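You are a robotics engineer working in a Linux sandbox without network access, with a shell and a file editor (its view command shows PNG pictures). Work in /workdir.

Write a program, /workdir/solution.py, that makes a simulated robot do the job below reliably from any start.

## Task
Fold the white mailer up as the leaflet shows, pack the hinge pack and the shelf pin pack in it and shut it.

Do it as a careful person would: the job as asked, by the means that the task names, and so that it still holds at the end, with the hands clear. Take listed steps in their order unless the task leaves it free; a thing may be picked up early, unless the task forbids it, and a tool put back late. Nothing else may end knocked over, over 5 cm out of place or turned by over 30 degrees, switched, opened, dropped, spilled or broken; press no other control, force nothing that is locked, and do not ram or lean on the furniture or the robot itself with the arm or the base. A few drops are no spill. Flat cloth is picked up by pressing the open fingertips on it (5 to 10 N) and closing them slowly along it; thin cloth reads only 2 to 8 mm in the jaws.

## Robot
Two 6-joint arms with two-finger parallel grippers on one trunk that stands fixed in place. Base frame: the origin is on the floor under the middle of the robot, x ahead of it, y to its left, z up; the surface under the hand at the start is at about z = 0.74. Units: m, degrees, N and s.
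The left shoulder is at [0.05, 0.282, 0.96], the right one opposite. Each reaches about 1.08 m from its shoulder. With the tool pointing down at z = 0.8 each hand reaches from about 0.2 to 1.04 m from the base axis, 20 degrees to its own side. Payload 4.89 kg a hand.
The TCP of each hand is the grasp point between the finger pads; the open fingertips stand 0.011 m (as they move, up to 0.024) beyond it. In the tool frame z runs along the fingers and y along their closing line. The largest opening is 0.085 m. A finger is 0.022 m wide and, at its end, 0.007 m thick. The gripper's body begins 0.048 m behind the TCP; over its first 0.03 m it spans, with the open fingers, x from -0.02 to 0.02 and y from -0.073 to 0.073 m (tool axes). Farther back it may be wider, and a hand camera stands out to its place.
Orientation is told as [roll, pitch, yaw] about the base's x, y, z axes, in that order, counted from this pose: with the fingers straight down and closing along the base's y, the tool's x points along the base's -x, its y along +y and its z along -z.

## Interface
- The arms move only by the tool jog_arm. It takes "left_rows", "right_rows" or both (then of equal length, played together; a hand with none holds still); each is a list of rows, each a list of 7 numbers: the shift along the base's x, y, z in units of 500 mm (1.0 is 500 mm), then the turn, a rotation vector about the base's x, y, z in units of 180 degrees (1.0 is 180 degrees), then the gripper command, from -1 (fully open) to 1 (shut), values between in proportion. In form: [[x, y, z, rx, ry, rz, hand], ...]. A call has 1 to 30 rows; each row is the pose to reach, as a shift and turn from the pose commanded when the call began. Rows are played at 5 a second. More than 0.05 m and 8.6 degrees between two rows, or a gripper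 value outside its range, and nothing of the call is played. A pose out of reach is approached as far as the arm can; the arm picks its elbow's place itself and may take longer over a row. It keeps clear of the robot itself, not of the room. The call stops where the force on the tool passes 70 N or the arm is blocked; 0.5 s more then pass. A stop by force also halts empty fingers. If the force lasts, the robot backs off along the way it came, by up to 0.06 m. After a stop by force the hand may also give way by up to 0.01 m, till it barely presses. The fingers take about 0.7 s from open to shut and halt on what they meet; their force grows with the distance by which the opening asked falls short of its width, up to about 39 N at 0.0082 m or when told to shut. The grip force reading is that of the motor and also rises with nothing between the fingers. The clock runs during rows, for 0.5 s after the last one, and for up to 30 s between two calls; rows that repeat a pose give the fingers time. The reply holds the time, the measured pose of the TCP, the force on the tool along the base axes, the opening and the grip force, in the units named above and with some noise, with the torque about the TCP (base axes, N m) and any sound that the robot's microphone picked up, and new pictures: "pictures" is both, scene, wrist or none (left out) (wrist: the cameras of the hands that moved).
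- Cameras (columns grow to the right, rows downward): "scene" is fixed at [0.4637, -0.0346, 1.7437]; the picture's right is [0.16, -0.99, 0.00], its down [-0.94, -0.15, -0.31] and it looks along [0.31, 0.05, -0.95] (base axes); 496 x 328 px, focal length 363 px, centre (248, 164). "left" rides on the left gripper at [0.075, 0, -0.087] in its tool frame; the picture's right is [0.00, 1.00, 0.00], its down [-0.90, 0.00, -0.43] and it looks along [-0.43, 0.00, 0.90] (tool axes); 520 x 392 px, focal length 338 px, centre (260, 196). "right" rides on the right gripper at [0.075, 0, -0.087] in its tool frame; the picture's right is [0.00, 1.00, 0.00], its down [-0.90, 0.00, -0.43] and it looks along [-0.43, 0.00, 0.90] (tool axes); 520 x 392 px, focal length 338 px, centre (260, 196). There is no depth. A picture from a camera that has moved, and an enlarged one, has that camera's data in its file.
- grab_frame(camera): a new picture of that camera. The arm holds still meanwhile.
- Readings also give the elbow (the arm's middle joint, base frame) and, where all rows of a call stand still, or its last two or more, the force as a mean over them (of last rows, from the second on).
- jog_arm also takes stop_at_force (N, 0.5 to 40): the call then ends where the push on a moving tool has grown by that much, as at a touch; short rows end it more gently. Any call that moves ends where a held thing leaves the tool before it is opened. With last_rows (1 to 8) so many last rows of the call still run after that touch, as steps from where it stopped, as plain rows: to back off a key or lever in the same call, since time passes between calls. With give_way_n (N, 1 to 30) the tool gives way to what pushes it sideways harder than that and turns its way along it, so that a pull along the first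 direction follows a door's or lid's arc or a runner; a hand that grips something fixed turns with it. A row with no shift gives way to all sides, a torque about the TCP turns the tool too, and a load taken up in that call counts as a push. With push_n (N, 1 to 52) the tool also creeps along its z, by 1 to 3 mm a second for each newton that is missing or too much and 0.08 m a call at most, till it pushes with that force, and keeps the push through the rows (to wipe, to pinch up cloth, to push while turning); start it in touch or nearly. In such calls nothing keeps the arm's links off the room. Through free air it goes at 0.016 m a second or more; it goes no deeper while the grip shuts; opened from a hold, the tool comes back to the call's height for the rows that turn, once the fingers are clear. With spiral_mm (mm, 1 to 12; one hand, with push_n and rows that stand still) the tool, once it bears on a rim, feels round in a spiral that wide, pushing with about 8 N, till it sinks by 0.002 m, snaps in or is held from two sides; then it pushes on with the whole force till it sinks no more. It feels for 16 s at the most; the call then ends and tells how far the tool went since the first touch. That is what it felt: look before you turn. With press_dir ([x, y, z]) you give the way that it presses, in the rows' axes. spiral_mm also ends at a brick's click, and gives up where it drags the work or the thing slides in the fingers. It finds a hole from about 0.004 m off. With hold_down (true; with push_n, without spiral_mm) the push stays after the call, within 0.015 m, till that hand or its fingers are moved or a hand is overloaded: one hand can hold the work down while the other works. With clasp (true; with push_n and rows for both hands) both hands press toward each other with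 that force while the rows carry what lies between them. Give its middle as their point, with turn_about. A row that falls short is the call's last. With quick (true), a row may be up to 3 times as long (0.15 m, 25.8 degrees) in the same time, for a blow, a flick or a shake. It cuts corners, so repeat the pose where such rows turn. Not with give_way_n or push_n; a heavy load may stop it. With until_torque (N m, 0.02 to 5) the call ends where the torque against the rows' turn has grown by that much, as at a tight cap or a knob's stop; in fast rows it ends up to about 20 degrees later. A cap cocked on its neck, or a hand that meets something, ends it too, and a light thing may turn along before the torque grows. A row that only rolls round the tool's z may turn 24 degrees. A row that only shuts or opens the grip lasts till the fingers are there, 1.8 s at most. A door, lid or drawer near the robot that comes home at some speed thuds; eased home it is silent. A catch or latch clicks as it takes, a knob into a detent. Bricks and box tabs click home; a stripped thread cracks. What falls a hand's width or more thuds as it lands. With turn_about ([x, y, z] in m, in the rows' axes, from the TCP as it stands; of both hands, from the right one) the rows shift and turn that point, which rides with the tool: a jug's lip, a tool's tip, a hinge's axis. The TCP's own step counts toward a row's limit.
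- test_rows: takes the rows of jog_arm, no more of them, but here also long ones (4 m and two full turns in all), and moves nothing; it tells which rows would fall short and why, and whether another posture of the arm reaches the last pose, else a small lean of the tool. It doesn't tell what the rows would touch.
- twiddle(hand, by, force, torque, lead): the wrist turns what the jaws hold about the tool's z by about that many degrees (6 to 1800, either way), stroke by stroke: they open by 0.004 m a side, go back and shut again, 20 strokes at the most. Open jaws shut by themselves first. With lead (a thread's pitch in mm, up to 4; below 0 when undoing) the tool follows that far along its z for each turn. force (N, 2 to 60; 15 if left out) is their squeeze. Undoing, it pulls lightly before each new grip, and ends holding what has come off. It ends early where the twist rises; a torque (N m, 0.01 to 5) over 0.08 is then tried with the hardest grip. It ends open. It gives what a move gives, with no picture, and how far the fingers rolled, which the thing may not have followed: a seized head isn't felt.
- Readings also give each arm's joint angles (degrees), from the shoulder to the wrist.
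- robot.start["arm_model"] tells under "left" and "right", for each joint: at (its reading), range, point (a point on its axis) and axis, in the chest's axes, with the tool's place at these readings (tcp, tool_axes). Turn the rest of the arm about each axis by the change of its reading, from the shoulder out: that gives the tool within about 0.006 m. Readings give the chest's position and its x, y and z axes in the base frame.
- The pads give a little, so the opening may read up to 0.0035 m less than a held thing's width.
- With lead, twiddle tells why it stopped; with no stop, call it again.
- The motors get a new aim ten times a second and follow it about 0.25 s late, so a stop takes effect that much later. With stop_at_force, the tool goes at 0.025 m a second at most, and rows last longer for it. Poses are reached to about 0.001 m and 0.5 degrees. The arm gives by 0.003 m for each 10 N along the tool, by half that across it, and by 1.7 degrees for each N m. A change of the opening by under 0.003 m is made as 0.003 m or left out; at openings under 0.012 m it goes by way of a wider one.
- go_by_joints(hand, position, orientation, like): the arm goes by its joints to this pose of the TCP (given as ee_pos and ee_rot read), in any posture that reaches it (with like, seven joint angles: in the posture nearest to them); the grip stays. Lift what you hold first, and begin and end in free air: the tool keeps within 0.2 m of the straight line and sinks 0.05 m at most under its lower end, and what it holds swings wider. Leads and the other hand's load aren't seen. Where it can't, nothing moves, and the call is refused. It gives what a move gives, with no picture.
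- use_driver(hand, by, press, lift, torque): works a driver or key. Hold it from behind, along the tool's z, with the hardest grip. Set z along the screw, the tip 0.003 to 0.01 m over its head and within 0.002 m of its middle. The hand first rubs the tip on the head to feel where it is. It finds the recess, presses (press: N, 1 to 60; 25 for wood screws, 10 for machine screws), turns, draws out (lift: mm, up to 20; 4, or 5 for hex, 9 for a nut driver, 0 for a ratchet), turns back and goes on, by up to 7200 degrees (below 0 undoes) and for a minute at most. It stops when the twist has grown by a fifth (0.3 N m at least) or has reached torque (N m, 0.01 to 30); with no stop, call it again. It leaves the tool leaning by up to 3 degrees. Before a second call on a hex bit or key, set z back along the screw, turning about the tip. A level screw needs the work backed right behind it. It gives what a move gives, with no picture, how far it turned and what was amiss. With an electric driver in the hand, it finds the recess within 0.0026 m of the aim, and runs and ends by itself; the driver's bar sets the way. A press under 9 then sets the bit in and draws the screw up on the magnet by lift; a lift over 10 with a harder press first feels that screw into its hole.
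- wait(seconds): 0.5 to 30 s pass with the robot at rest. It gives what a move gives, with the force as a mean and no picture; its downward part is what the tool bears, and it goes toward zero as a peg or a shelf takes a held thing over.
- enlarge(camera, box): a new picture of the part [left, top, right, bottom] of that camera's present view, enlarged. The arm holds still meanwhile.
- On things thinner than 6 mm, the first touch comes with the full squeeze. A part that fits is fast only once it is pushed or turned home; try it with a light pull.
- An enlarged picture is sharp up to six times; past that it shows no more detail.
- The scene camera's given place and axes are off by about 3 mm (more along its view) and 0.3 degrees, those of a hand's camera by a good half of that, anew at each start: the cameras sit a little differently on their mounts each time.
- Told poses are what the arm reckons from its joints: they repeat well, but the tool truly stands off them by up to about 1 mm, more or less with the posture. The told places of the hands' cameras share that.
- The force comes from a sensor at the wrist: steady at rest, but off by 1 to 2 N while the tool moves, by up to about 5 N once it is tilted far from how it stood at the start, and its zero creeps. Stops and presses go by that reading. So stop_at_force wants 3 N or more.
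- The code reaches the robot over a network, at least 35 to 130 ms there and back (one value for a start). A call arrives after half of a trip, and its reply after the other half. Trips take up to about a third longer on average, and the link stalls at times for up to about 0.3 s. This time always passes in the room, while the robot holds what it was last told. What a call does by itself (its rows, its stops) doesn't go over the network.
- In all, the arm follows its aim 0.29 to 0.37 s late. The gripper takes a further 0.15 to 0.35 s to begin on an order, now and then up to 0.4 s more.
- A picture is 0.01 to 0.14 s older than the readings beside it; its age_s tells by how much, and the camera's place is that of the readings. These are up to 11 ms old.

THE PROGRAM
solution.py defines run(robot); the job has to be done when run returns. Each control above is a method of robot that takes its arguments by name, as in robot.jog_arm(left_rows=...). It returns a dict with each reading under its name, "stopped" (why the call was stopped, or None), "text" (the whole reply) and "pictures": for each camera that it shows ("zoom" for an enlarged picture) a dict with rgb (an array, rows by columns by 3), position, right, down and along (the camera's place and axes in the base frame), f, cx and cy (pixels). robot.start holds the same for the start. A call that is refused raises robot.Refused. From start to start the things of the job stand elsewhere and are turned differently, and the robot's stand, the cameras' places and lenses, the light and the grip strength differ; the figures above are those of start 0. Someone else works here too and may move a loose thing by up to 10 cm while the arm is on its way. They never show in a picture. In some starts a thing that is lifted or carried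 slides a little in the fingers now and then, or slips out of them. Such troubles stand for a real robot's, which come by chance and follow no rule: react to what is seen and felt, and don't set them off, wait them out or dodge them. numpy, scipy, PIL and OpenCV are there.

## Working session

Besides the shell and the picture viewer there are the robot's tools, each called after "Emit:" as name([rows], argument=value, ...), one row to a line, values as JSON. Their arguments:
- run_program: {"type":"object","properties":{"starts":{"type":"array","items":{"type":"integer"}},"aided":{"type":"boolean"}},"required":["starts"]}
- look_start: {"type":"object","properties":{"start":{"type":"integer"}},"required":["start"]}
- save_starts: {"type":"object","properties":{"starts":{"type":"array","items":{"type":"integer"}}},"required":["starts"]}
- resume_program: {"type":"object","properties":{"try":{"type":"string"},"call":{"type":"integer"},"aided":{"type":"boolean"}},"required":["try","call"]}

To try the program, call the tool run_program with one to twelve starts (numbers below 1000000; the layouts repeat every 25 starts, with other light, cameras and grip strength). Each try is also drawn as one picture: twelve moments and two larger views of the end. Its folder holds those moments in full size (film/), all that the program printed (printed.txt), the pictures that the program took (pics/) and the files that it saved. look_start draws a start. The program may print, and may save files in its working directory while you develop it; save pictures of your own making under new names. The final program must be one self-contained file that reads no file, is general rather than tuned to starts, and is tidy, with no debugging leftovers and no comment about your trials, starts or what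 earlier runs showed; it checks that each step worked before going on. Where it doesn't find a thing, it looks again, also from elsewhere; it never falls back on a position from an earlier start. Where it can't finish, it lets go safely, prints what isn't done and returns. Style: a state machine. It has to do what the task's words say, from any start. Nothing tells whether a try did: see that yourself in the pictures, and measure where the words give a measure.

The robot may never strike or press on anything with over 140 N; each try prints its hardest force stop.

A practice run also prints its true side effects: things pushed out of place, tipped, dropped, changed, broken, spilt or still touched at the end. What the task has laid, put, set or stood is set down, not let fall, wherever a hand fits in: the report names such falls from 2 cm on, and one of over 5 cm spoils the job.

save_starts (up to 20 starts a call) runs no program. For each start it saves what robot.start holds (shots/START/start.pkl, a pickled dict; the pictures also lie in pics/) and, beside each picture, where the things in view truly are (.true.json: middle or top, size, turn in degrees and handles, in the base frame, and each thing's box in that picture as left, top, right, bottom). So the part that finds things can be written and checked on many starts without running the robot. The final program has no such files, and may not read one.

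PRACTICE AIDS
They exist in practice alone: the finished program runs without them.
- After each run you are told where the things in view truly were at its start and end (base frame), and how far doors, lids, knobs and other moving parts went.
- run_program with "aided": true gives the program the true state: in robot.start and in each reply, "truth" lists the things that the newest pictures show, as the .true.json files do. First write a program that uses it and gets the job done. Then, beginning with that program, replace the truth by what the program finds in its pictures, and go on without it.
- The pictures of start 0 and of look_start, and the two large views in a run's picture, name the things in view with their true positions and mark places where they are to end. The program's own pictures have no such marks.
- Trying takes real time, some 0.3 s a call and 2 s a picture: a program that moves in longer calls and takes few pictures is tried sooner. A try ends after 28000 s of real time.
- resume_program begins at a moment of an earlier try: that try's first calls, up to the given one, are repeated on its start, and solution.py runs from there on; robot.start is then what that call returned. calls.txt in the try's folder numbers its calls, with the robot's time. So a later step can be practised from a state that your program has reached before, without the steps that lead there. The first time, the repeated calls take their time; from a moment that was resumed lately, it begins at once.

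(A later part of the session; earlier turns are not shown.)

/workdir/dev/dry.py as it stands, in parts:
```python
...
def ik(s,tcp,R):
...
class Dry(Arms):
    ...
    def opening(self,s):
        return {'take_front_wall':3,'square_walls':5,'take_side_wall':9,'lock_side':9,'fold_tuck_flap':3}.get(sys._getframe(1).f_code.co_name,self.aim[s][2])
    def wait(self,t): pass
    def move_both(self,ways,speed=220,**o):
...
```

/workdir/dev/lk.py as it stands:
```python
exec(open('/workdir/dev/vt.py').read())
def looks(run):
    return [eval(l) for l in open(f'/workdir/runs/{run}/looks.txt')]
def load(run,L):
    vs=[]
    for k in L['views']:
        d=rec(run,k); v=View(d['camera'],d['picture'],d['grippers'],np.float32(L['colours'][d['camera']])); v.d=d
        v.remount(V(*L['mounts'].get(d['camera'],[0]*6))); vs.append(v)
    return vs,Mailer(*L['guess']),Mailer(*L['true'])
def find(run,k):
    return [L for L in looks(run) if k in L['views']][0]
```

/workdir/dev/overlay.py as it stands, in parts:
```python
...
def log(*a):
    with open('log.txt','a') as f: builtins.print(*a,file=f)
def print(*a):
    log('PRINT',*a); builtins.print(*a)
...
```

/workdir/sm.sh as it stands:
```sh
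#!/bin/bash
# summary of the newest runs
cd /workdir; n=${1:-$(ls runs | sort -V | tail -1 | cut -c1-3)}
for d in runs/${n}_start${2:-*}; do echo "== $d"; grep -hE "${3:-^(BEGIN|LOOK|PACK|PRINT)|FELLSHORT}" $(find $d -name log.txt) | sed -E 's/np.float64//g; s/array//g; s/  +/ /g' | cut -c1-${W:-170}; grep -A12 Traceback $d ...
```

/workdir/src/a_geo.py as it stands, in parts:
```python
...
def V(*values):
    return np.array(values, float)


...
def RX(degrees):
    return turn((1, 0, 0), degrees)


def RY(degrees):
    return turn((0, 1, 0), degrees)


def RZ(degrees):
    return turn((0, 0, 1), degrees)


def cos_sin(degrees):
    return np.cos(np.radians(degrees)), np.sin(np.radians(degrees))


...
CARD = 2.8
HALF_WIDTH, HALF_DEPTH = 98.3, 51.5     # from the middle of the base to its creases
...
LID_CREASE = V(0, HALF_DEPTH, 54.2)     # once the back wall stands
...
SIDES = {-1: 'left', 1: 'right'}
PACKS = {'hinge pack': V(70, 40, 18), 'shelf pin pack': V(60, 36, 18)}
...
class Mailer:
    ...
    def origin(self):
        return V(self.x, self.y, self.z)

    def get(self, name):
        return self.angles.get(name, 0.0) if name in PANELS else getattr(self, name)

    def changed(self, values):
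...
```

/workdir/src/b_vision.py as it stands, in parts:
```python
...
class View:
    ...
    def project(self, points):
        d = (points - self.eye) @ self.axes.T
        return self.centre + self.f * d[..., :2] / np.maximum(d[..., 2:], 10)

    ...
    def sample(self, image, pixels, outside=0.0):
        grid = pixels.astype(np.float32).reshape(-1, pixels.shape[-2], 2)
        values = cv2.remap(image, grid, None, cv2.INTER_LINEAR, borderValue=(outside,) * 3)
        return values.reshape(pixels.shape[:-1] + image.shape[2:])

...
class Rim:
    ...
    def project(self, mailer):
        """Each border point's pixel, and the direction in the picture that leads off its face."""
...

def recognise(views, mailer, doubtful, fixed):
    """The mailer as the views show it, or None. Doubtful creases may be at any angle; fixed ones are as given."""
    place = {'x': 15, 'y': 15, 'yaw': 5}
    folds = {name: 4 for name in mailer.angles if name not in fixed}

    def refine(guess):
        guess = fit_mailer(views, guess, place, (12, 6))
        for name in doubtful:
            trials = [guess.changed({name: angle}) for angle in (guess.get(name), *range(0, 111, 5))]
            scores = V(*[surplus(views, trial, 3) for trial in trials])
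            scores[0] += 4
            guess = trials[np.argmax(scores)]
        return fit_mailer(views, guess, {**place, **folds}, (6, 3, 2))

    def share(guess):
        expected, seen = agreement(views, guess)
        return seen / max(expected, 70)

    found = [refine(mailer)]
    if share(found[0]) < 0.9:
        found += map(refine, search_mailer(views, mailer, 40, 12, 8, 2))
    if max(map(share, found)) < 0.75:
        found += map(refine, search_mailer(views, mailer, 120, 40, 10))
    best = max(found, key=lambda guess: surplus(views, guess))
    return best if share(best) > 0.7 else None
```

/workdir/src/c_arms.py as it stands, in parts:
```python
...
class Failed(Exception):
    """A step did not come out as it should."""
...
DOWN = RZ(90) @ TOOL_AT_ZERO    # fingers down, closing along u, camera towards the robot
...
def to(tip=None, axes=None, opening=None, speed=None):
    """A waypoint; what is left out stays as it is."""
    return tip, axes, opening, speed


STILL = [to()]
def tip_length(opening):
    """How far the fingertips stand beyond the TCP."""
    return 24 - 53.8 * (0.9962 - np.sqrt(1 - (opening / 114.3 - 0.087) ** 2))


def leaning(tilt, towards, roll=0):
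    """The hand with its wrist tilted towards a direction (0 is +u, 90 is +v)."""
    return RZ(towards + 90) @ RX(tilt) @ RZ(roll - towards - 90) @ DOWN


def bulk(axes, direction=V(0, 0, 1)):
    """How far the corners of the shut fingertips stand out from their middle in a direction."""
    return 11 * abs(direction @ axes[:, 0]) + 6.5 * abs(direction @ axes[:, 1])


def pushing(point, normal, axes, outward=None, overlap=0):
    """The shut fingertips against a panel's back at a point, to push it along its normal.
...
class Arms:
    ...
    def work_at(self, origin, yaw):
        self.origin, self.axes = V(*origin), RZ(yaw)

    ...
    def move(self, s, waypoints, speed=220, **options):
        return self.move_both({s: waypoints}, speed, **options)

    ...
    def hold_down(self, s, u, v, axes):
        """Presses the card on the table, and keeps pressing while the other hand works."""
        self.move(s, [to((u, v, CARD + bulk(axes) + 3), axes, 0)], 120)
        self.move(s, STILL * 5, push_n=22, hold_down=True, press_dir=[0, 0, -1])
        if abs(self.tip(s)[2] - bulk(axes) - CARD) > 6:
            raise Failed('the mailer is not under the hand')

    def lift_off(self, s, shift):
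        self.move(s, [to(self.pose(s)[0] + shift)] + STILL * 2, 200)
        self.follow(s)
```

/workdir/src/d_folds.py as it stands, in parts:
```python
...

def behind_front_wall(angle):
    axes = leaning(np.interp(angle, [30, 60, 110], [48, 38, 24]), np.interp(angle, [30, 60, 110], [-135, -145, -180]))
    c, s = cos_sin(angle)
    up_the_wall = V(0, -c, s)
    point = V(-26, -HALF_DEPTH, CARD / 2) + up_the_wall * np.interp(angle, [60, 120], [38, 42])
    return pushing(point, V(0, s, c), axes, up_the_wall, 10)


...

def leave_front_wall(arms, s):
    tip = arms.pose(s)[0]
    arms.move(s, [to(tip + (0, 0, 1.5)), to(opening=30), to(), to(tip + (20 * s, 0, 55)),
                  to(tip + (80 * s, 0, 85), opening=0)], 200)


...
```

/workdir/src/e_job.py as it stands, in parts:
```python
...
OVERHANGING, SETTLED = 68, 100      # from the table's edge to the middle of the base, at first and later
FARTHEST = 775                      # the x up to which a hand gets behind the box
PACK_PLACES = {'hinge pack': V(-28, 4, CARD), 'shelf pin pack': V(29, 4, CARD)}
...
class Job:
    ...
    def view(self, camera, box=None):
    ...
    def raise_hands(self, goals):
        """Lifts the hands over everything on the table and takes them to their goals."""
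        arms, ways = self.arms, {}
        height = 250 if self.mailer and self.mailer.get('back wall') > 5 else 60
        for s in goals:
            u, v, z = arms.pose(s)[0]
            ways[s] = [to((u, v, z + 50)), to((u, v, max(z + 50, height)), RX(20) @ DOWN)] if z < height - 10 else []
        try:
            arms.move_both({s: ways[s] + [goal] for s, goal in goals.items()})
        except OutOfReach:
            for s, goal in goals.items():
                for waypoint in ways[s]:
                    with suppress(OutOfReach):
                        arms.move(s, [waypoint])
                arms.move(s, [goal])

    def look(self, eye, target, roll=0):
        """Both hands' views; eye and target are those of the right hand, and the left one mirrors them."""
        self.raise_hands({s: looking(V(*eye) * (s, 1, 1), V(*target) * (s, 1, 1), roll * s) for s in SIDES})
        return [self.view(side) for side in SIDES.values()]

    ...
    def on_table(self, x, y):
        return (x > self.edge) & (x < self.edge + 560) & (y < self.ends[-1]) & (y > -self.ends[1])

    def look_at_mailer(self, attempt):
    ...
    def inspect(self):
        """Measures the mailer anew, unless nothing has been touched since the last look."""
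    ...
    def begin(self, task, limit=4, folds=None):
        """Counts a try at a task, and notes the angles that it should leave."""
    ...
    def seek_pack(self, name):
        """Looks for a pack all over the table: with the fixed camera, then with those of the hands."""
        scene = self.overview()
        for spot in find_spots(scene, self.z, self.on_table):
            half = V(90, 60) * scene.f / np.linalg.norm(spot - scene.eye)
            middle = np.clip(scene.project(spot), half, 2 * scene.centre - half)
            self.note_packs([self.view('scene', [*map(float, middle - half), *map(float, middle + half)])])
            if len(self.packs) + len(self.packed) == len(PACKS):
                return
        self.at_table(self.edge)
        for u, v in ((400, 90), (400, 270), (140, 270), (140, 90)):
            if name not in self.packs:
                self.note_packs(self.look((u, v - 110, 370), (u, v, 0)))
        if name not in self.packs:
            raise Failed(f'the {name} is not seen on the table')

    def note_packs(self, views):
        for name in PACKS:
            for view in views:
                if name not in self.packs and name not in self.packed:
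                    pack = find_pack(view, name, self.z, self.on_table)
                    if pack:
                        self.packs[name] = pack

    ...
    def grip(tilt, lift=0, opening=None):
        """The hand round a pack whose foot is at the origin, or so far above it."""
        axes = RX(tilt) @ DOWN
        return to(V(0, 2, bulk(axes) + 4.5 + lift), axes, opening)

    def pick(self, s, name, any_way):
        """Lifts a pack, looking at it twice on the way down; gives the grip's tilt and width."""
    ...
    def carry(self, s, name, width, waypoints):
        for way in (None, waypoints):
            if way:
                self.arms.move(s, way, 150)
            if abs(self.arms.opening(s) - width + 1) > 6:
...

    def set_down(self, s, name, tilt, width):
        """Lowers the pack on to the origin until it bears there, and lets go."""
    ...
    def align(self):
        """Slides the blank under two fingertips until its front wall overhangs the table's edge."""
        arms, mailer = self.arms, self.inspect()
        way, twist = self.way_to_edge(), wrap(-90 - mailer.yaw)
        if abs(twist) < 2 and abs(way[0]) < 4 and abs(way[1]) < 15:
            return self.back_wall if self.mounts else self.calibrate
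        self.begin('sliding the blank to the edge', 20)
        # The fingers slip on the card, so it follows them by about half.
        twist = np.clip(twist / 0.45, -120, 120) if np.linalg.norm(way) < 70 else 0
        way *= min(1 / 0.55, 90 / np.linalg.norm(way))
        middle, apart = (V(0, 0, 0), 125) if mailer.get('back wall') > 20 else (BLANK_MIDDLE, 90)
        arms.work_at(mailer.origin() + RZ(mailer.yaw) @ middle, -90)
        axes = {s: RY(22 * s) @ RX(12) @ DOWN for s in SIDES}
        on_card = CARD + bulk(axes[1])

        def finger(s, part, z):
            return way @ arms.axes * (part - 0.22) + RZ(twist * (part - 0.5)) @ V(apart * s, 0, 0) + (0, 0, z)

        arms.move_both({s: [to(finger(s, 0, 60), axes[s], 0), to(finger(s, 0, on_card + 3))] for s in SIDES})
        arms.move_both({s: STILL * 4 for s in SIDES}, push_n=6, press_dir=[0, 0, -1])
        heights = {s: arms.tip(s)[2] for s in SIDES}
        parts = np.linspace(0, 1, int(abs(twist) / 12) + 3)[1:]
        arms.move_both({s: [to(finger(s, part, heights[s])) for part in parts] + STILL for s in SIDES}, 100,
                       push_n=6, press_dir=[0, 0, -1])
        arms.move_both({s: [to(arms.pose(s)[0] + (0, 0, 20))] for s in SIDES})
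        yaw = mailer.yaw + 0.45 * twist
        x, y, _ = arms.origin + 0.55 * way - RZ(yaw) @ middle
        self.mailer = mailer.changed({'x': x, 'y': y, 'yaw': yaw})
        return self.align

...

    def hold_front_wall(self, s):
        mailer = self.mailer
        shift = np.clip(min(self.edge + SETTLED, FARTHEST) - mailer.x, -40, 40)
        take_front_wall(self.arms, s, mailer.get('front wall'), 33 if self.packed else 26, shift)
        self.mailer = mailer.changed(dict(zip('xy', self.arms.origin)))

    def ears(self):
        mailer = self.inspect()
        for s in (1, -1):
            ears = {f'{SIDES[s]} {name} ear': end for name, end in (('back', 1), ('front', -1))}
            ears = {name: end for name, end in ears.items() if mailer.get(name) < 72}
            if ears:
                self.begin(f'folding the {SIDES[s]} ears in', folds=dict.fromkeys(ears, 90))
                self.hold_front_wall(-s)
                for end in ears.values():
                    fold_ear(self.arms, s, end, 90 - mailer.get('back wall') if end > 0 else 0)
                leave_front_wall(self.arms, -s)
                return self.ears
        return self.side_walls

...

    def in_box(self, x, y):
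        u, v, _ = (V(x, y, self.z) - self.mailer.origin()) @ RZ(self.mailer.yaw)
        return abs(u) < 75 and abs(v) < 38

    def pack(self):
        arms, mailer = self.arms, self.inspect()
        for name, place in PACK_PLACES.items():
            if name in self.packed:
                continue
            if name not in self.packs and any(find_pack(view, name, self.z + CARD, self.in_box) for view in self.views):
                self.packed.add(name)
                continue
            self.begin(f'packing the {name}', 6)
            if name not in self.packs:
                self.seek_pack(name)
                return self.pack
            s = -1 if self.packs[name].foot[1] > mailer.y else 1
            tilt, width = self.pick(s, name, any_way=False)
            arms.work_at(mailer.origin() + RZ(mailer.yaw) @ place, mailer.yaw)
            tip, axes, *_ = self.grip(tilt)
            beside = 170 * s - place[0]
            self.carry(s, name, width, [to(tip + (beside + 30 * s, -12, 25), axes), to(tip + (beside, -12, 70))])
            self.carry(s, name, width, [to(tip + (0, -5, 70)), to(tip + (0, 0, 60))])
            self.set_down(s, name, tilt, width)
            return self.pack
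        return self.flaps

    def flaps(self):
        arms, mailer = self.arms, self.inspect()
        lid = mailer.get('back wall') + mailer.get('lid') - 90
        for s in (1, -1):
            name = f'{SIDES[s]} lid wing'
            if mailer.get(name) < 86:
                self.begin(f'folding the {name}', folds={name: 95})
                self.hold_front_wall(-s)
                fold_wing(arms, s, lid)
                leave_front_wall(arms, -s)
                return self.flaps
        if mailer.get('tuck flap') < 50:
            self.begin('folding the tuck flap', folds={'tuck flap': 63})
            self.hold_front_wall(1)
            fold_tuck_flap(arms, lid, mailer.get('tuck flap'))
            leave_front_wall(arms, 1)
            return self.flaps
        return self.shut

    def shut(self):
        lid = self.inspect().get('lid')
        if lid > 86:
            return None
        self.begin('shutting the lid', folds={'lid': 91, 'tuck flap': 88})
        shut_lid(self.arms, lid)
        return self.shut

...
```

```bash
cd /workdir && python3 - <<'EOF'
p='/workdir/src/d_folds.py'; t=open(p).read()
old=t[t.index("def behind_front_wall"):t.index("def leave_front_wall")]
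new='''def behind_front_wall(angle, first_tilt):
    axes = leaning(np.interp(angle, [30, 60, 110], [first_tilt, 38, 24]),
                   np.interp(angle, [30, 60, 110], [-135, -145, -180]))
    c, s = cos_sin(angle)
    up_the_wall = V(0, -c, s)
    point = V(-26, -HALF_DEPTH, CARD / 2) + up_the_wall * np.interp(angle, [60, 120], [38, 42])
    return pushing(point, V(0, s, c), axes, up_the_wall, 10)


def fold_front_wall(arms, angle):
    """The front wall overhangs the table, so the left hand lifts it from below; near the trunk it leans less."""
    tilt = np.interp(arms.origin[0], [575, 615], [42, 48])
    holding = RY(28) @ DOWN
    start = max(0, angle - 12)
    tip, axes, *_ = behind_front_wall(start, tilt)
    tip = tip - (0, 0, 4)
    arms.move_both({-1: [to((-45, -130, 70), axes, 0)], 1: [to((70, 5, 150), holding, 0), to((40, 15, 60))]})
    arms.hold_down(1, 30, 20, holding)
    arms.move(-1, [to((tip[0] - 8, -130, tip[2])), to(tip, speed=100)], 150)
    way = [a for a in (0, 15, 30, 45, 60, 75, 90, 105, 120, 130, 136, 142) if a >= start]
    arms.move(-1, [behind_front_wall(a, tilt) for a in way], 70)
    arms.wait(6)
    back = [behind_front_wall(a, tilt) for a in (130, 115, 100, 85, 70)]
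    arms.move(-1, back + [to(back[-1][0] + (0, -5, 35))], 100)
    arms.lift_off(1, (10, 0, 20))


def take_front_wall(arms, s, angle, height, place):
    """Hand s holds the front wall upright and slides the mailer to a place. The other hand gets ready."""
    top, there = (-HALF_DEPTH - radius * cos_sin(angle)[0] for radius in (45, height))
    axes, ready = leaning(20, 90 - 90 * s, 90 * s), to((-170 * s, -20, 150), RY(-45 * s) @ DOWN, 0)
    arms.move_both({s: [to((60 * s, top, 110), axes, 32), to((45 * s, top, 70))], -s: [ready]})
    if arms.move(s, [to((30 * s, there, height))], stop_at_force=15):
        raise Failed('the fingers did not get astride the front wall')
    holding = V(30 * s, -HALF_DEPTH, height)
    arms.move(s, [to(opening=0)] + STILL * 2 + [to(holding)] + STILL, 100)
    if not 1.5 < arms.opening(s) < 5.5:
        raise Failed('the front wall is not between the fingers')
    arms.work_at(place.origin(), place.yaw)
    arms.move_both({s: [to(holding, axes), to(holding - (0, 0, 1.5))] + STILL, -s: [ready]}, 100)


'''
t=t.replace(old,new)
open(p,'w').write(t)

p='/workdir/src/b_vision.py'; t=open(p).read()
t=t.replace('''def recognise(''','''def area_in_box(view, name, mailer):
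    """How many square mm of the pack's colour show through the mouth of the open box."""
    mouth = np.stack(np.meshgrid(np.arange(-84, 85, 2), np.arange(-44, 45, 2), [LID_CREASE[2]]), -1).reshape(-1, 3)
    tone = np.log(view.sample(view.rgb, view.project(mailer.origin() + mouth @ RZ(mailer.yaw).T)) + 12)
    red, green, blue = (tone - np.median(tone, 0)).T
    return 4 * np.sum(red - blue > 0.55 if name == 'hinge pack' else green - red > 0.3)


def recognise(''')
open(p,'w').write(t)

p='/workdir/src/e_job.py'; t=open(p).read()
t=t.replace('''                for waypoint in ways[s]:
                    with suppress(OutOfReach):
                        arms.move(s, [waypoint])
                arms.move(s, [goal])
''','''                for waypoint in ways[s] + [goal]:
                    with suppress(OutOfReach):
                        arms.move(s, [waypoint])
''')
t=t.replace('''        return (x > self.edge) & (x < self.edge + 560) & (y < self.ends[-1]) & (y > -self.ends[1])
''','''        """Whether a place is on the table and not in the box."""
        c, s = cos_sin(self.mailer.yaw)
        dx, dy = x - self.mailer.x, y - self.mailer.y
        in_box = (abs(c * dx + s * dy) < HALF_WIDTH) & (abs(c * dy - s * dx) < HALF_DEPTH) & bool(self.fixed)
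        return (x > self.edge) & (x < self.edge + 560) & (y < self.ends[-1]) & (y > -self.ends[1]) & ~in_box
''')
t=t.replace("self.note_packs(self.look((u, v - 110, 370), (u, v, 0)))","self.note_packs(self.look((u, min(v - 110, FARTHEST - 30 - self.edge), 370), (u, v, 0)))")
old=t[t.index("    def hold_front_wall"):t.index("    def ears")]
new='''    def hold_front_wall(self, s, y=None):
        """Takes the mailer by its front wall, and brings it back from the table's edge to where both hands reach it."""
        mailer = self.mailer
        place = mailer.changed({'x': min(self.edge + SETTLED, FARTHEST), 'yaw': np.clip(mailer.yaw, -93, -87),
                                'y': np.clip(mailer.y, -15, 15) if y is None else y})
        take_front_wall(self.arms, s, mailer.get('front wall'), 33 if self.packed else 26, place)
        self.mailer = place

    def slide_box(self, y):
        self.begin('sliding the box', 6)
        s = -1 if y > self.mailer.y else 1
        self.hold_front_wall(s, y)
        leave_front_wall(self.arms, s)

'''
t=t.replace(old,new)
old=t[t.index("    def in_box"):t.index("    def flaps")]
new='''    def pack(self):
        arms, mailer = self.arms, self.inspect()
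        self.packed = {name for name in PACKS if max(area_in_box(view, name, mailer) for view in self.views) > 200}
        for name, place in PACK_PLACES.items():
            if name in self.packed:
                self.packs.pop(name, None)
                continue
            if name not in self.packs:
                self.begin('finding the packs', 8)
                self.seek_pack(name)
                return self.pack
            y = self.packs[name].foot[1]
            s = -1 if y > mailer.y else 1
            if abs(y - mailer.y) < 190:
                self.slide_box(y + 210 * s)
                return self.pack
            self.begin(f'packing the {name}', 6)
            tilt, width = self.pick(s, name, any_way=False)
            arms.work_at(mailer.origin() + RZ(mailer.yaw) @ place, mailer.yaw)
            tip, axes, *_ = self.grip(tilt)
            beside = 170 * s - place[0]
            self.carry(s, name, width, [to(tip + (beside + 30 * s, -12, 25), axes), to(tip + (beside, -12, 70))])
            self.carry(s, name, width, [to(tip + (0, -5, 70)), to(tip + (0, 0, 60))])
            self.set_down(s, name, tilt, width)
            return self.pack
        return self.flaps

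'''
t=t.replace(old,new)
t=t.replace('''        if lid > 86:
            return None
''','''        if lid > 85:
            return None
        if lid < 20 and (abs(self.mailer.y) > 30 or self.mailer.x > FARTHEST + 10 or abs(self.mailer.yaw + 90) > 6):
            self.slide_box(0)
            return self.shut
''')
open(p,'w').write(t)
p='/workdir/src/e_job.py'; t=open(p).read()
t=t.replace("for part in parts] + STILL for s in SIDES}, 100,","for part in parts] + STILL for s in SIDES}, 60,")
open(p,'w').write(t)
EOF
python3 dev/dry.py
cat > /tmp/d.py <<'EOF'
exec(open('/workdir/dev/lk.py').read())
import sys
for run in sys.argv[1:]:
  o=[]
  for L in looks(run):
    if len(L.get('fixed',()))<10: continue
    vs,g,t=load(run,L); m=recognise(vs,g,L['doubtful'],L['fixed'])
    o.append('/'.join(','.join(str(area_in_box(v,n,m)) for v in vs) for n in PACKS))
  print(run,*o[:7],sep='  ')
EOF
python3 /tmp/d.py 043_start{37,19,4,9,21}
```

```text
edge 700 0
  fold_back_wall:19 right D=799 Dmin=625 sing=32 j7=93 at [110. 228.  13.]
  fold_back_wall:22 right D=807 Dmin=803 sing=33 j7=98 at [ 64. 228.  13.]
  fold_back_wall:29 right D=801 Dmin=587 sing=33 j7=101 at [ 64. 224.  39.]
  fold_back_wall:26 right D=794 Dmin=670 sing=34 j7=97 at [200. 215. 220.]
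  shut_lid:237 right D=800 Dmin=623 sing=39 j7=150 at [30. 80. 30.]
  shut_lid:246 right D=800 Dmin=623 sing=39 j7=149 at [30. 80. 30.]
edge 700 25
  fold_back_wall:19 right D=803 Dmin=627 sing=32 j7=96 at [110. 228.  13.]
  fold_back_wall:22 right D=813 Dmin=807 sing=33 j7=101 at [ 64. 228.  13.]
  fold_back_wall:29 right D=806 Dmin=596 sing=34 j7=103 at [ 64. 224.  39.]
  raise_hands:40 right D=794 Dmin=661 sing=48 j7=90 at [134. 121. 240.]
  fold_back_wall:26 right D=799 Dmin=677 sing=34 j7=100 at [ 64. 215.  68.]
  fold_back_wall:29 right D=794 Dmin=596 sing=38 j7=103 at [ 64. 204.  88.]
  shut_lid:237 right D=803 Dmin=626 sing=39 j7=151 at [30. 80. 30.]
  shut_lid:246 right D=803 Dmin=626 sing=39 j7=151 at [30. 80. 30.]
edge 700 -25
  fold_back_wall:19 right D=796 Dmin=625 sing=32 j7=90 at [110. 228.  13.]
  fold_back_wall:22 right D=802 Dmin=799 sing=33 j7=95 at [ 64. 228.  13.]
  fold_back_wall:29 right D=796 Dmin=579 sing=33 j7=98 at [ 64. 224.  39.]
  fold_back_wall:26 right D=796 Dmin=663 sing=34 j7=94 at [200. 215. 220.]
  shut_lid:237 right D=798 Dmin=620 sing=40 j7=148 at [30. 80. 30.]
  shut_lid:246 right D=798 Dmin=620 sing=40 j7=148 at [30. 80. 30.]
edge 500 0
043_start37  516,628/0,0  568,532/156,156  548,576/180,196  552,544/168,180  524,556/176,184  568,592/164,196  556,608/188,172
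043_start19  604,744/0,0  532,876/296,708  516,764/292,692  560,832/344,684  636,920/312,692  0,0/0,0
043_start4  612,472/0,0  600,480/564,512  668,620/628,440  580,624/592,484  684,672/636,560  0,0/0,0
043_start9  492,780/0,0  540,728/0,0  0,0/0,0  0,0/0,0  0,0/0,0  0,0/0,0
043_start21  580,792/0,0  536,824/612,572  576,776/604,548  556,856/568,576  556,872/656,608  0,0/0,0
```

```bash
cd /workdir && for s in 19 4 21; do W=120 ./sm.sh 043 $s "^LOOK" | tail -12; done
```

```text
LOOK [31, 32] 0.99/441 err [-0.6 0.6 0.1] guess [ 6.6 -16.7 -5. ] bw=79/79 
LOOK [33, 34] 0.98/470 err [-0.2 0.2 -0. ] guess [-1. 3.2 1. ] 
LOOK [35, 36] 0.98/577 err [-0.6 0.9 0.6] guess [-3.2 3.2 2. ] fw=79/79 
LOOK [37, 38] 0.98/579 err [-0.2 0.2 -0.1] guess [-1.3 -0.3 -0.4] rbe=89/89 rfe=90/92 
LOOK [39, 40] 0.97/582 err [-0.8 0.7 -0.1] guess [-1.3 1.2 -0.1] lbe=93/93 lfe=94/92 
LOOK [41, 42] 0.92/583 err [0. 0.5 0.1] guess [-1.3 0.7 -0.1] lfe=94/89 row=88/90 rwt=90/83 riw=90/96 low=88/88 
LOOK [45, 46] 0.95/536 err [-0.6 -0.1 0.1] guess [-1. 0.5 0.1] rwt=90/83 riw=90/96 
LOOK [49, 50] 0.93/534 err [-0.3 0.1 0.1] guess [-0.6 -0.1 0.1] rwt=90/83 riw=90/96 
LOOK [51, 52] 0.93/546 err [-0.2 -0.3 0.4] guess [-0.3 -0.8 0.1] rwt=90/83 riw=90/96 rlw=95/94 
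LOOK [53, 54] 0.95/554 err [-0.3 -0. -0.3] guess [ 0.7 -0.3 -0.6] rwt=90/82 riw=90/97 llw=96/97 
LOOK [55, 56] 0.96/581 err [-0.1 0.8 -0.1] guess [ 0.7 1. -0.3] rwt=90/82 riw=90/97 tf=64/61 
LOOK [57, 58] 0.94/542 err [-1.2 2.1 0.2] guess [ 6.9 -0.2 0.9] lid=93/91 rwt=90/82 riw=90/97 tf=84/88 
LOOK [37, 38] 0.98/400 err [ 0.4 -0.1 0.1] guess [-0.2 -1. 2. ] 
LOOK [41, 42] 0.98/461 err [0.5 0.6 0.7] guess [ 5. -5.5 -1.6] bw=79/79 
LOOK [43, 44] 0.95/543 err [ 0.4 -0.1 0.4] guess [-2.5 1.6 1.7] fw=78/79 
LOOK [45, 46] 0.96/565 err [-0.1 0.6 -0.2] guess [-2.5 -0.4 -0.6] rbe=90/88 rfe=90/92 
LOOK [47, 48] 0.95/539 err [ 0.1 0.1 -0. ] guess [-1.5 0.6 -0.2] lbe=93/93 lfe=91/92 
LOOK [49, 50] 0.91/555 err [-0.9 0.6 0.3] guess [-4.5 0.1 -0. ] row=87/90 rwt=90/85 riw=90/94 low=88/88 rlw=0/7 
LOOK [53, 54] 0.95/530 err [-0.7 1. 0.1] guess [-0.9 0.6 0.3] rwt=90/85 riw=90/94 rlw=0/7 
LOOK [57, 58] 0.95/541 err [-0.7 0.8 0.1] guess [-0.7 1. 0.1] rwt=90/85 riw=90/94 rlw=0/7 
LOOK [59, 60] 0.95/552 err [-0.6 0.3 0.3] guess [-0.5 0.8 0.1] rwt=90/85 riw=90/95 rlw=95/95 
LOOK [61, 62] 0.95/540 err [-0.9 0.9 0.1] guess [0.5 1.3 0.3] rwt=90/84 riw=90/95 llw=95/96 
LOOK [63, 64] 0.95/594 err [-0.5 0. 0.3] guess [ 0.5 -0. 0.1] rwt=90/84 riw=90/95 tf=64/60 
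LOOK [65, 66] 0.93/512 err [-0.3 1.5 0.5] guess [8.5 0. 1.3] lid=93/92 rwt=90/84 riw=90/95 tf=84/88 
LOOK [28, 29] 0.98/471 err [ 1.1 -0. -0.3] guess [ 0.9 0.5 -0.3] fw=0/1 
LOOK [30, 31] 0.99/472 err [ 1.1 0.2 -0.4] guess [ 0.1 -1. -0.3] fw=0/1 
LOOK [32, 33] 0.92/486 err [1.2 0.3 0.1] guess [-1.9 1.2 1.6] fw=76/80 
LOOK [34, 35] 0.93/519 err [1.2 0.5 0. ] guess [-1.7 -0.7 0.1] fw=77/80 rbe=89/88 rfe=90/93 
LOOK [36, 37] 0.95/535 err [ 1.5 0.6 -0.1] guess [-0.7 1.5 0. ] lbe=93/93 lfe=94/91 
LOOK [38, 39] 0.92/577 err [1.2 0.3 0. ] guess [ 0.3 0.6 -0.1] lfe=94/89 row=88/90 rwt=90/84 riw=90/96 low=88/88 
LOOK [42, 43] 0.95/554 err [ 1.3 -0.1 0. ] guess [0.2 0.3 0. ] rwt=90/84 riw=90/96 
LOOK [46, 47] 0.94/544 err [1.1 0.1 0. ] guess [ 1.3 -0.1 0. ] rwt=90/84 riw=90/96 
LOOK [48, 49] 0.94/566 err [ 0.5 -0.2 0.2] guess [-0.7 -0.9 0. ] rwt=90/84 riw=90/96 rlw=94/94 
LOOK [50, 51] 0.92/571 err [ 0.1 0. -0.1] guess [-0.7 0.8 0.2] rwt=90/83 riw=90/96 llw=96/96 
LOOK [52, 53] 0.95/609 err [-0.1 -0.1 -0.4] guess [-0.7 1. -0.1] rwt=90/83 riw=90/96 tf=63/59 
LOOK [54, 55] 0.89/552 err [-0.4 2.2 0.2] guess [ 6.9 -0.1 0.6] lid=93/91 rwt=90/83 riw=90/96 tf=85/88 
```

```bash
cd /workdir && grep -E "BEGIN|rlw=(9|1[0-9]|[2-8][0-9]?)" runs/043_start37/log.txt | awk '/BEGIN folding the left ears/{p=1} p' | head -22 | sed -E 's/ (lbe|lfe|rbe|rfe|liw|low|lwt|riw|row|rwt|tf)=[-0-9]+//g' | cut -c1-210; echo; grep -E "rlw=([3-9]|[1-9][0-9])" runs/043_start4/log.txt | head -4 | sed -E 's/ (lbe|lfe|rbe|rfe|liw|low|lwt|riw|row|rwt|tf)=[-0-9]+//g' | cut -c1-210
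```

```text
BEGIN folding the left ears in call 153
[154 292s take_front_wall:761<hold_front_wall:1278] l:-170.7,-19.5,149.9 F -0.4,-0.1,-0.1 w0.0 r:45.9,-60.4,70.0 F 1.2,-0.5,0.2 w32.5 | bw=71 fw=79 llw=1 lid=1 rlw=20 @-1,-1,1 y-90
[155 295s take_front_wall:763<hold_front_wall:1278] r:30.8,-52.0,26.2 F 0.9,-0.9,1.0 w2.7 | bw=71 fw=90 llw=1 lid=0 rlw=20 @-1,-0,2 y-90
[156 296s take_front_wall:764<hold_front_wall:1278] r:31.1,-54.2,26.0 F 1.3,-1.0,4.6 w2.7 | bw=71 fw=90 llw=1 lid=0 rlw=20 @-1,-3,2 y-90
[165 320s leave_front_wall:772<ears:1291] r:110.9,-51.2,110.0 F 0.8,-0.7,0.0 w0.0 | llw=1 rlw=20 @-1,1,1 y-90
[166 324s raise_hands:980<look_at_mailer:1018] l:-94.5,-136.2,288.2 F -0.1,-0.0,0.6 w0.0 r:91.1,-33.5,285.3 F 0.5,-0.5,-0.7 w0.0 | bw=72 fw=79 llw=1 lid=0 rlw=20 @-1,1,1 y-90
BEGIN folding the side walls call 168
[169 329s take_front_wall:761<hold_front_wall:1278] l:-170.1,-19.1,150.4 F -0.4,-0.2,-0.3 w0.0 r:45.7,-60.5,70.5 F 0.9,-1.0,0.4 w32.5 | bw=72 fw=79 llw=1 lid=0 rlw=20 @-1,-1,1 y-90
[170 332s take_front_wall:763<hold_front_wall:1278] r:30.8,-52.2,26.3 F 0.8,-1.1,0.7 w2.7 | bw=72 fw=90 llw=1 rlw=20 @-0,-0,2 y-90
[171 334s take_front_wall:764<hold_front_wall:1278] r:30.7,-53.4,26.5 F 1.2,-0.4,4.2 w2.7 | bw=72 fw=90 llw=1 rlw=20 @-0,-2,2 y-91
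[175 348s leave_front_wall:772<side_walls:1308] r:110.4,-52.0,110.1 F 0.3,-0.3,-0.1 w0.0 | bw=92 fw=92 llw=1 rlw=20 @1,-1,2 y-91
[179 356s raise_side:835<side_walls:1313] l:-98.0,5.4,11.0 F -7.8,0.4,3.5 w3.5 r:93.4,-4.5,95.3 F 12.1,-0.7,2.1 w0.0 | llw=1 rlw=93 @-4,-0,3 y-90 tilt1
[180 359s raise_side:836<side_walls:1313] r:58.6,14.3,74.1 F 2.4,-3.4,0.9 w0.0 | llw=1 lid=-3 rlw=172 @-3,4,1 y-88
[181 362s raise_side:838<side_walls:1313] r:84.9,14.3,72.6 F -0.2,-2.3,0.0 w52.5 | llw=1 rlw=170 @-0,1,1 y-89
[182 363s raise_side:839<side_walls:1313] r:84.5,19.2,48.5 F 0.6,-2.9,0.6 w52.5 | llw=1 rlw=98 @-0,1,1 y-89
[183 365s lock_side:847<side_walls:1314] r:83.3,25.7,24.6 F -2.7,-0.9,4.7 w38.0 | llw=1 rlw=98 @-0,1,1 y-89
[184 368s lock_side:848<side_walls:1314] r:95.2,25.6,26.2 F -1.5,-3.9,-3.4 w9.5 | llw=1 rlw=98 @1,1,2 y-90
[185 370s lock_side:850<side_walls:1314] r:95.3,26.2,17.2 F 1.9,-4.4,23.6 w9.5 | llw=1 rlw=98 @1,1,1 y-90 HEARD click
[186 372s lock_side:851<side_walls:1314] r:95.5,25.8,17.3 F 0.8,-2.4,1.5 w19.5 | llw=1 rlw=98 @1,0,1 y-90
[187 373s lock_side:852<side_walls:1314] r:95.5,25.8,17.3 F 0.4,-1.8,1.5 w19.5 | llw=1 rlw=98 @1,0,1 y-90
[188 375s lock_side:853<side_walls:1314] r:95.8,25.7,25.4 F 0.7,-1.8,-1.8 w26.7 | llw=1 rlw=98 @1,0,1 y-90
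[189 378s take_side_wall:860<side_walls:1318] r:95.3,14.9,25.1 F 0.1,-2.1,-1.5 w9.5 | llw=1 rlw=98 @1,0,2 y-90

[158 288s raise_side:835<side_walls:1313] r:89.1,-5.5,93.1 F 3.2,0.0,-0.1 w0.0 | llw=0 rlw=7 @-1,0,2 y-91
[159 291s raise_side:836<side_walls:1313] r:58.6,14.4,72.6 F 0.2,-1.5,3.0 w0.0 | rlw=7 @-1,2,1 y-89
[160 294s raise_side:838<side_walls:1313] r:84.3,14.3,72.2 F -0.8,-0.6,2.6 w52.8 | llw=0 rlw=7 @-1,2,1 y-89
[161 295s raise_side:839<side_walls:1313] r:85.1,19.2,48.1 F 0.1,-0.6,3.6 w52.8 | llw=0 rlw=7 @-1,2,1 y-89
```

```bash
cd /workdir && grep -E "rlw=(1[0-9]|[2-8][0-9])" -B6 -m1 runs/043_start37/log.txt | sed -E 's/ (lbe|lfe|rbe|rfe|liw|low|lwt|riw|row|rwt)=[-0-9]+//g' | cut -c1-230; echo; sed -n '/BEGIN raising the back/,/BEGIN folding the right ears/p' runs/043_start37/log.txt | grep -v PACK | sed -E 's/ (lbe|lfe|rbe|rfe|liw|low|lwt|riw|row|rwt)=[-0-9]+//g; s/<[a-z_]+:[0-9]+//' | cut -c1-190
```

```text
LOOK [30, 31] 1.00/394 err [ 0.2 -1.8  0.4] guess [  1.3 -13.    0. ] 
BEGIN raising the back wall call 114
[115 198s fold_back_wall:717<back_wall:1262] l:-25.6,-93.3,9.5 F -0.3,-0.2,-0.2 w0.0 r:108.7,226.4,9.9 F 2.5,-1.9,-0.3 w0.0 | rlw=1 @-2,-0,2 y-90
[116 199s fold_back_wall:719<back_wall:1262] l:-25.7,-93.0,-0.9 F -0.2,0.2,2.3 w0.0 | fw=-2 rlw=1 @-2,-3,21 y-90 tilt15
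[117 200s fold_back_wall:720<back_wall:1262] r:62.8,226.8,9.9 F 2.5,-2.3,-0.8 w0.0 | fw=-2 rlw=1 @-2,-3,21 y-90 tilt15
[118 202s fold_back_wall:721<back_wall:1262] l:-0.1,-25.2,36.7 F 1.3,-0.8,-1.1 w0.0 | fw=-1 rlw=1 @-2,-4,21 y-90 tilt12
[119 204s hold_down:689<fold_back_wall:726] l:-0.6,-24.1,16.7 F 1.2,0.8,7.3 w0.0 | bw=8 fw=6 lid=4 rlw=12 @-2,-2,9 y-89 tilt8

BEGIN raising the back wall call 86
[87 140s fold_back_wall:717] l:-23.7,-93.4,10.5 F 0.1,0.0,0.1 w0.0 r:147.7,59.6,168.6 F 2.0,-1.5,-0.6 w0.0 | @-1,-0,2 y-91
[88 143s fold_back_wall:717] l:-23.7,-93.4,10.6 F 0.3,-0.2,0.1 w0.0 r:108.2,228.1,11.5 F 1.8,-2.5,-0.3 w0.0 | rlw=1 @-1,-0,2 y-91
[89 144s fold_back_wall:719] l:-23.8,-93.5,0.0 F 0.1,-0.3,2.2 w0.0 | fw=-2 rlw=1 @-1,-3,18 y-91 tilt13
[90 145s fold_back_wall:720] r:62.5,228.3,11.4 F 2.3,-2.7,-1.0 w0.0 | fw=-2 rlw=2 @-4,-5,19 y-89 tilt14
[91 147s fold_back_wall:721] l:1.8,-25.2,37.9 F 1.3,-1.4,-0.8 w0.0 | fw=-1 rlw=1 @-14,-14,2 y-86
[92 148s hold_down:689] l:2.1,-25.3,13.0 F 2.1,-0.7,0.0 w0.0 | fw=-1 rlw=1 @-14,-14,2 y-86
[93 150s hold_down:690] l:1.9,-25.5,12.4 F 1.8,-3.6,22.5 w0.0 | rlw=1 @-14,-14,1 y-86
[94 155s fold_back_wall:727] l:1.9,-25.4,12.4 F 2.2,-3.4,22.6 w0.0 r:43.6,-59.4,86.1 F 1.2,-0.9,0.5 w0.0 | @-14,-14,1 y-86
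[95 161s fold_back_wall:728] l:1.9,-25.4,12.4 F 2.4,-3.4,22.4 w0.0 | @-14,-14,1 y-86
[96 165s fold_back_wall:730] l:2.0,-25.4,12.4 F 0.6,-1.8,22.6 w0.0 r:131.6,121.3,180.8 F 1.4,-1.1,-0.3 w0.0 | @-14,-14,1 y-86
[97 166s lift_off:695] l:1.7,-25.4,15.5 F 1.5,-0.8,-1.2 w0.0 | @-14,-14,2 y-86
[98 172s raise_hands:980] l:-94.9,-136.8,288.8 F 0.3,-0.5,0.0 w0.0 r:89.2,-33.4,283.4 F 0.5,-0.3,-0.3 w0.0 | rlw=1 @-14,-14,2 y-86
LOOK [26, 27] 0.99/451 err [ 1.  -1.   0.3] guess [ 13.4 -14.5  -5. ] bw=1/-0 
BEGIN sliding the blank to the edge call 100
[101 176s align:1224] l:-99.7,-13.2,10.8 F 0.4,-0.6,0.4 w0.0 r:78.0,1.7,8.4 F 0.8,-1.3,0.0 w0.0 | llw=1 @2,-46,2 y-86
[102 177s align:1225] l:-99.8,-13.3,5.5 F -0.1,-1.2,5.7 w0.0 r:78.3,1.9,5.3 F 0.7,-2.2,5.2 w0.0 | llw=1 @2,-46,1 y-86
[103 179s align:1228] l:-57.0,28.8,5.6 F -2.3,-1.1,6.7 w0.0 r:122.1,13.6,5.4 F -2.3,-2.0,4.2 w0.0 | llw=1 rlw=1 @37,-25,1 y-91
[104 180s align:1230] l:-56.7,28.5,23.5 F -0.2,0.2,0.3 w0.0 r:123.0,13.8,22.3 F 1.4,-1.8,-0.9 w0.0 | llw=1 rlw=1 @38,-25,2 y-91
[105 183s raise_hands:980] l:-91.7,40.4,317.5 F -0.1,-0.5,0.4 w0.0 r:93.7,41.8,317.7 F 0.7,0.1,-0.1 w0.0 | llw=1 rlw=1 @15,5,2 y-91
LOOK [28, 29] 1.00/398 err [ 0.5 -1.   0.1] guess [-4.7 15.   1. ] 
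BEGIN sliding the blank to the edge call 107
[108 186s align:1224] l:-82.1,3.6,8.2 F 0.1,-0.1,0.3 w0.0 r:97.7,0.6,7.8 F 1.3,-1.3,0.3 w0.0 | llw=1 rlw=1 @-2,-45,2 y-91
[109 187s align:1225] l:-82.4,3.5,5.6 F -0.4,-1.2,5.5 w0.0 r:97.9,1.0,5.3 F 1.5,-2.7,6.1 w0.0 | llw=1 rlw=1 @-2,-45,1 y-91
[110 188s align:1228] l:-113.5,-7.9,5.7 F 2.0,0.7,5.8 w0.0 r:67.8,-5.0,5.3 F 3.9,-0.7,6.4 w0.0 | llw=1 rlw=1 @-29,-51,1 y-89
[111 189s align:1230] l:-114.2,-8.6,21.7 F -0.1,0.2,-0.1 w0.0 r:66.3,-5.6,21.3 F 1.5,-1.7,-0.6 w0.0 | llw=1 rlw=1 @-30,-51,2 y-90
[112 192s raise_hands:980] l:-92.9,40.0,316.6 F 0.0,0.0,-0.1 w0.0 r:90.9,39.6,316.1 F 0.7,-0.4,0.0 w0.0 | llw=1 rlw=1 @-13,-1,2 y-90
LOOK [30, 31] 1.00/394 err [ 0.2 -1.8  0.4] guess [  1.3 -13.    0. ] 
BEGIN raising the back wall call 114
[115 198s fold_back_wall:717] l:-25.6,-93.3,9.5 F -0.3,-0.2,-0.2 w0.0 r:108.7,226.4,9.9 F 2.5,-1.9,-0.3 w0.0 | rlw=1 @-2,-0,2 y-90
[116 199s fold_back_wall:719] l:-25.7,-93.0,-0.9 F -0.2,0.2,2.3 w0.0 | fw=-2 rlw=1 @-2,-3,21 y-90 tilt15
[117 200s fold_back_wall:720] r:62.8,226.8,9.9 F 2.5,-2.3,-0.8 w0.0 | fw=-2 rlw=1 @-2,-3,21 y-90 tilt15
[118 202s fold_back_wall:721] l:-0.1,-25.2,36.7 F 1.3,-0.8,-1.1 w0.0 | fw=-1 rlw=1 @-2,-4,21 y-90 tilt12
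[119 204s hold_down:689] l:-0.6,-24.1,16.7 F 1.2,0.8,7.3 w0.0 | bw=8 fw=6 lid=4 rlw=12 @-2,-2,9 y-89 tilt8
[120 205s hold_down:690] l:-0.3,-24.0,12.4 F 0.5,1.5,18.5 w0.0 | bw=14 fw=1 lid=8 rlw=32 @-2,-1,2 y-89
[121 210s fold_back_wall:727] l:-0.5,-24.1,12.4 F 0.2,1.4,21.5 w0.0 r:44.2,-59.5,87.1 F 3.5,0.8,7.1 w0.0 | bw=137 fw=1 llw=1 lid=13 rlw=21 tf=-4 @-2,-2,1 y-89
[122 216s fold_back_wall:728] l:-0.5,-24.2,12.4 F 0.1,1.2,21.6 w0.0 r:44.1,-59.8,86.9 F 3.3,0.4,6.3 w0.0 | bw=138 fw=1 llw=1 lid=12 rlw=21 tf=-4 @-2,-2,1 y-89
[123 219s fold_back_wall:730] l:-0.5,-24.1,12.4 F -0.8,-0.4,22.8 w0.0 r:132.7,120.2,180.5 F 1.4,-1.1,0.1 w0.0 | bw=79 fw=1 lid=1 rlw=21 tf=-1 @-2,-2,1 y-89
[124 221s lift_off:695] l:-0.5,-25.5,15.2 F 1.5,-0.7,-0.8 w0.0 | bw=79 fw=1 lid=1 rlw=21 tf=-1 @-2,-2,1 y-89
[125 225s raise_hands:980] l:-94.0,-136.3,287.6 F -0.2,0.0,-0.3 w0.0 r:89.4,-34.5,281.5 F 0.6,-0.9,0.1 w0.0 | bw=79 fw=1 llw=1 lid=1 rlw=21 tf=-1 @-2,-2,1 y-89
LOOK [32, 33] 0.91/471 err [ 0.4 -1.1 -0.2] guess [ 2.2 -1.8 -0.6] bw=79/79 rlw=0/21 
BEGIN raising the front wall call 127
[128 228s fold_front_wall:748] l:-45.2,-137.7,69.9 F -0.0,-0.8,-0.1 w0.0 r:38.4,14.1,56.4 F 1.2,-1.0,0.5 w0.0 | bw=79 fw=1 llw=1 lid=1 rlw=21 tf=-1 @-1,-0,1 y-89
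[129 230s hold_down:689] r:28.1,19.0,5.6 F 1.4,-0.8,0.6 w0.0 | bw=74 fw=1 lid=1 rlw=20 @-1,-0,1 y-89
[130 231s hold_down:690] r:27.9,19.4,3.0 F 2.6,-7.7,21.4 w0.0 | bw=73 fw=1 lid=1 rlw=20 @-1,-0,1 y-89
[131 234s fold_front_wall:750] l:-26.8,-90.6,-25.9 F -1.7,-6.5,0.0 w0.0 r:28.4,21.7,3.1 F 1.5,0.1,20.6 w0.0 | bw=73 fw=5 lid=1 rlw=20 @-1,3,1 y-90
[132 238s fold_front_wall:751] l:-25.6,-25.9,37.6 F -0.2,-5.5,1.1 w0.0 r:28.4,21.8,3.1 F 1.1,1.1,20.8 w0.0 | bw=73 fw=135 lid=1 rlw=20 @-1,3,1 y-90
[133 244s fold_front_wall:752] r:28.3,21.8,3.1 F 1.0,1.2,20.8 w0.0 | bw=73 fw=135 lid=1 rlw=20 @-1,3,1 y-90
[134 246s fold_front_wall:754] l:-25.9,-81.8,68.7 F -0.2,-0.6,-0.5 w0.0 r:28.4,21.9,3.0 F 1.8,-0.3,22.5 w0.0 | bw=73 fw=79 lid=1 rlw=20 @-1,3,1 y-90
[135 248s lift_off:695] r:37.7,19.3,10.1 F 0.7,-0.8,-0.4 w0.0 | bw=73 fw=79 lid=1 rlw=20 tf=-1 @1,2,1 y-90
[136 250s raise_hands:980] l:-94.5,-136.8,288.1 F -0.4,-0.4,0.1 w0.0 r:90.7,-33.8,286.0 F 1.1,-0.5,-0.7 w0.0 | bw=73 fw=79 llw=1 lid=1 rlw=20 tf=-1 @1,2,1 y-90
LOOK [34, 35] 0.93/579 err [ 0.8 -1.5 -0.6] guess [-1.6  0.9  0.8] fw=79/79 rlw=0/20 
BEGIN folding the right ears in call 138
```

```bash
cd /workdir && cat > /tmp/b.py <<'EOF'
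G={}; exec(open('/workdir/dev/chk.py').read(),G)
__name__='x'; exec(open('/workdir/dev/dry.py').read())
def D(s,e,x,y=0):
    F=RZ(-90); R=F@e[1]; k=ik(s,V(x,y,740)+F@V(*e[0])-R[:,2]*tip_length(e[2]),R); return f'D{k[0]:.0f} j{k[2]:.0f}'
def bl(angle,slant,roll):
    axes = leaning(np.interp(angle, [25, 60, 120], [58, 45, 30]), np.interp(angle, [25, 70], [slant, 0]), np.interp(angle,[30,75],[roll,-90]))
    c, s = cos_sin(angle)
    radius, u = np.interp(angle, [115, 145], [175, 140]), np.interp(angle, [115, 145], [64, 45])
    return pushing(V(u, HALF_DEPTH + radius * c, CARD / 2 + radius * s), V(0, -s, c), axes, V(1, 0, 0), 19)[:3]
sh=lambda c:G['show'](c)
for slant in (0,-10):
  for roll in (-90,-120,-140,-160):
    axes=bl(14,slant,roll)[1]; low=bulk(axes)+3; e=(V(64,228,low),axes,0)
    print('slant',slant,'roll',roll,f'low {low:.0f}',D(1,e,768,10),'table',f"{min(q[:,2].min() for k,q in G['world'](e).items() if 'pad' not in k):.0f}")
    o=[]
    for r in (9,12,15):
        P=V(0,-68,0); q=(P+RX(-r)@(e[0]-P),RX(-r)@axes,0)
        o.append(sh(G['clear'](q,{},table=False,lim=14)))
    print('   rocked',*o,sep=' | ')
    o=[]
    for a in (12,20,30,45,60): o.append(f'{a}: '+sh(G['clear'](e if a==12 else bl(a,slant,roll),{'bw':a},skip=('tf',),table=False,lim=14)))
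    print('   sweep',*o,sep=' | ')
EOF
python3 /tmp/b.py
```

```text
slant 0 roll -90 low 12 D840 j-91 table 18
   rocked | rlw:link-=0 tf:link-=6 lid:link-=6 | rlw:link-=0 tf:link-=11 lid:link-=11 | rlw:link-=0
   sweep | 12: rlw:link-=4 tf:link-=7 lid:link-=11 | 20: tf:link+=9 rlw:link-=11 | 30: tf:link-=8 | 45: tf:link-=8 | 60: tf:link-=9
slant 0 roll -120 low 14 D840 j-121 table 16
   rocked | tf:pad-=1 rlw:link-=4 lid:link-=8 | rlw:link-=1 tf:link-=6 lid:link-=7 | rlw:link-=0 lid:link-=9 tf:link-=12
   sweep | 12: tf:link-=8 rlw:link-=10 lid:pad-=11 | 20: tf:link-=9 lid:pad-=11 | 30: tf:link-=9 lid:pad-=13 | 45: tf:link-=9 | 60: tf:link-=10
slant 0 roll -140 low 13 D840 j-141 table 11
   rocked | tf:pad-=2 lid:link-=7 rlw:link-=9 | tf:link-=4 rlw:link-=7 lid:link-=7 | rlw:link-=6 tf:link-=8 lid:link-=11
   sweep | 12: tf:link-=7 lid:link-=9 rlw:link-=14 | 20: tf:link-=10 lid:pad-=11 | 30: tf:link-=10 lid:pad-=12 | 45: tf:link-=10 | 60: tf:link-=10
slant 0 roll -160 low 11 D840 j-161 table 3
   rocked | tf:link-=5 lid:link-=7 rlw:link-=13 | tf:link-=4 lid:link-=6 rlw:link-=13 | tf:link-=9 lid:link-=10
   sweep | 12: tf:link-=6 lid:link-=9 | 20: tf:link-=11 lid:pad-=12 | 30: tf:link-=9 | 45: tf:link-=9 | 60: tf:link-=10
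slant -10 roll -90 low 13 D808 j-100 table 17
   rocked | rlw:link-=0 lid:link-=1 tf:link-=4 | rlw:link-=0 lid:link-=9 tf:link-=10 | rlw:link-=0
   sweep | 12: rlw:link-=0 lid:link-=5 tf:link-=7 | 20: rlw:link-=2 tf:link-=8 lid:link-=8 | 30: tf:link-=8 rlw:link-=10 lid:link-=13 | 45: tf:link-=7 | 60: tf:link-=9
slant -10 roll -120 low 14 D808 j-130 table 16
   rocked | rlw:link-=0 tf:pad-=1 lid:link-=2 | rlw:link-=0 lid:link-=0 tf:link-=4 | rlw:link-=0 lid:link-=6 tf:link-=11
   sweep | 12: rlw:link-=2 lid:link-=6 tf:link-=7 | 20: lid:pad-=7 tf:link-=8 rlw:link-=8 | 30: tf:link-=8 lid:pad-=10 | 45: tf:link-=8 | 60: tf:link-=9
slant -10 roll -140 low 14 D808 j-150 table 13
   rocked | rlw:link-=0 tf:pad-=0 lid:link-=3 | rlw:link-=0 lid:link-=2 tf:link-=2 | rlw:link-=0 lid:link-=4 tf:link-=6
   sweep | 12: lid:pad-=4 tf:link-=7 rlw:link-=7 | 20: lid:link-=6 tf:link-=8 rlw:link-=10 | 30: tf:link-=9 lid:pad-=11 | 45: tf:link-=9 lid:pad-=14 | 60: tf:link-=10
slant -10 roll -160 low 12 D808 j-170 table 7
   rocked | lid:link-=0 tf:pad-=2 rlw:link-=6 | lid:link-=1 tf:link-=2 rlw:link-=4 | rlw:link-=3 lid:link-=4 tf:link-=6
   sweep | 12: lid:link-=4 tf:link-=6 rlw:link-=7 | 20: lid:pad-=10 tf:link-=10 rlw:link-=14 | 30: tf:link-=9 lid:pad-=13 | 45: tf:link-=9 | 60: tf:link-=10
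```

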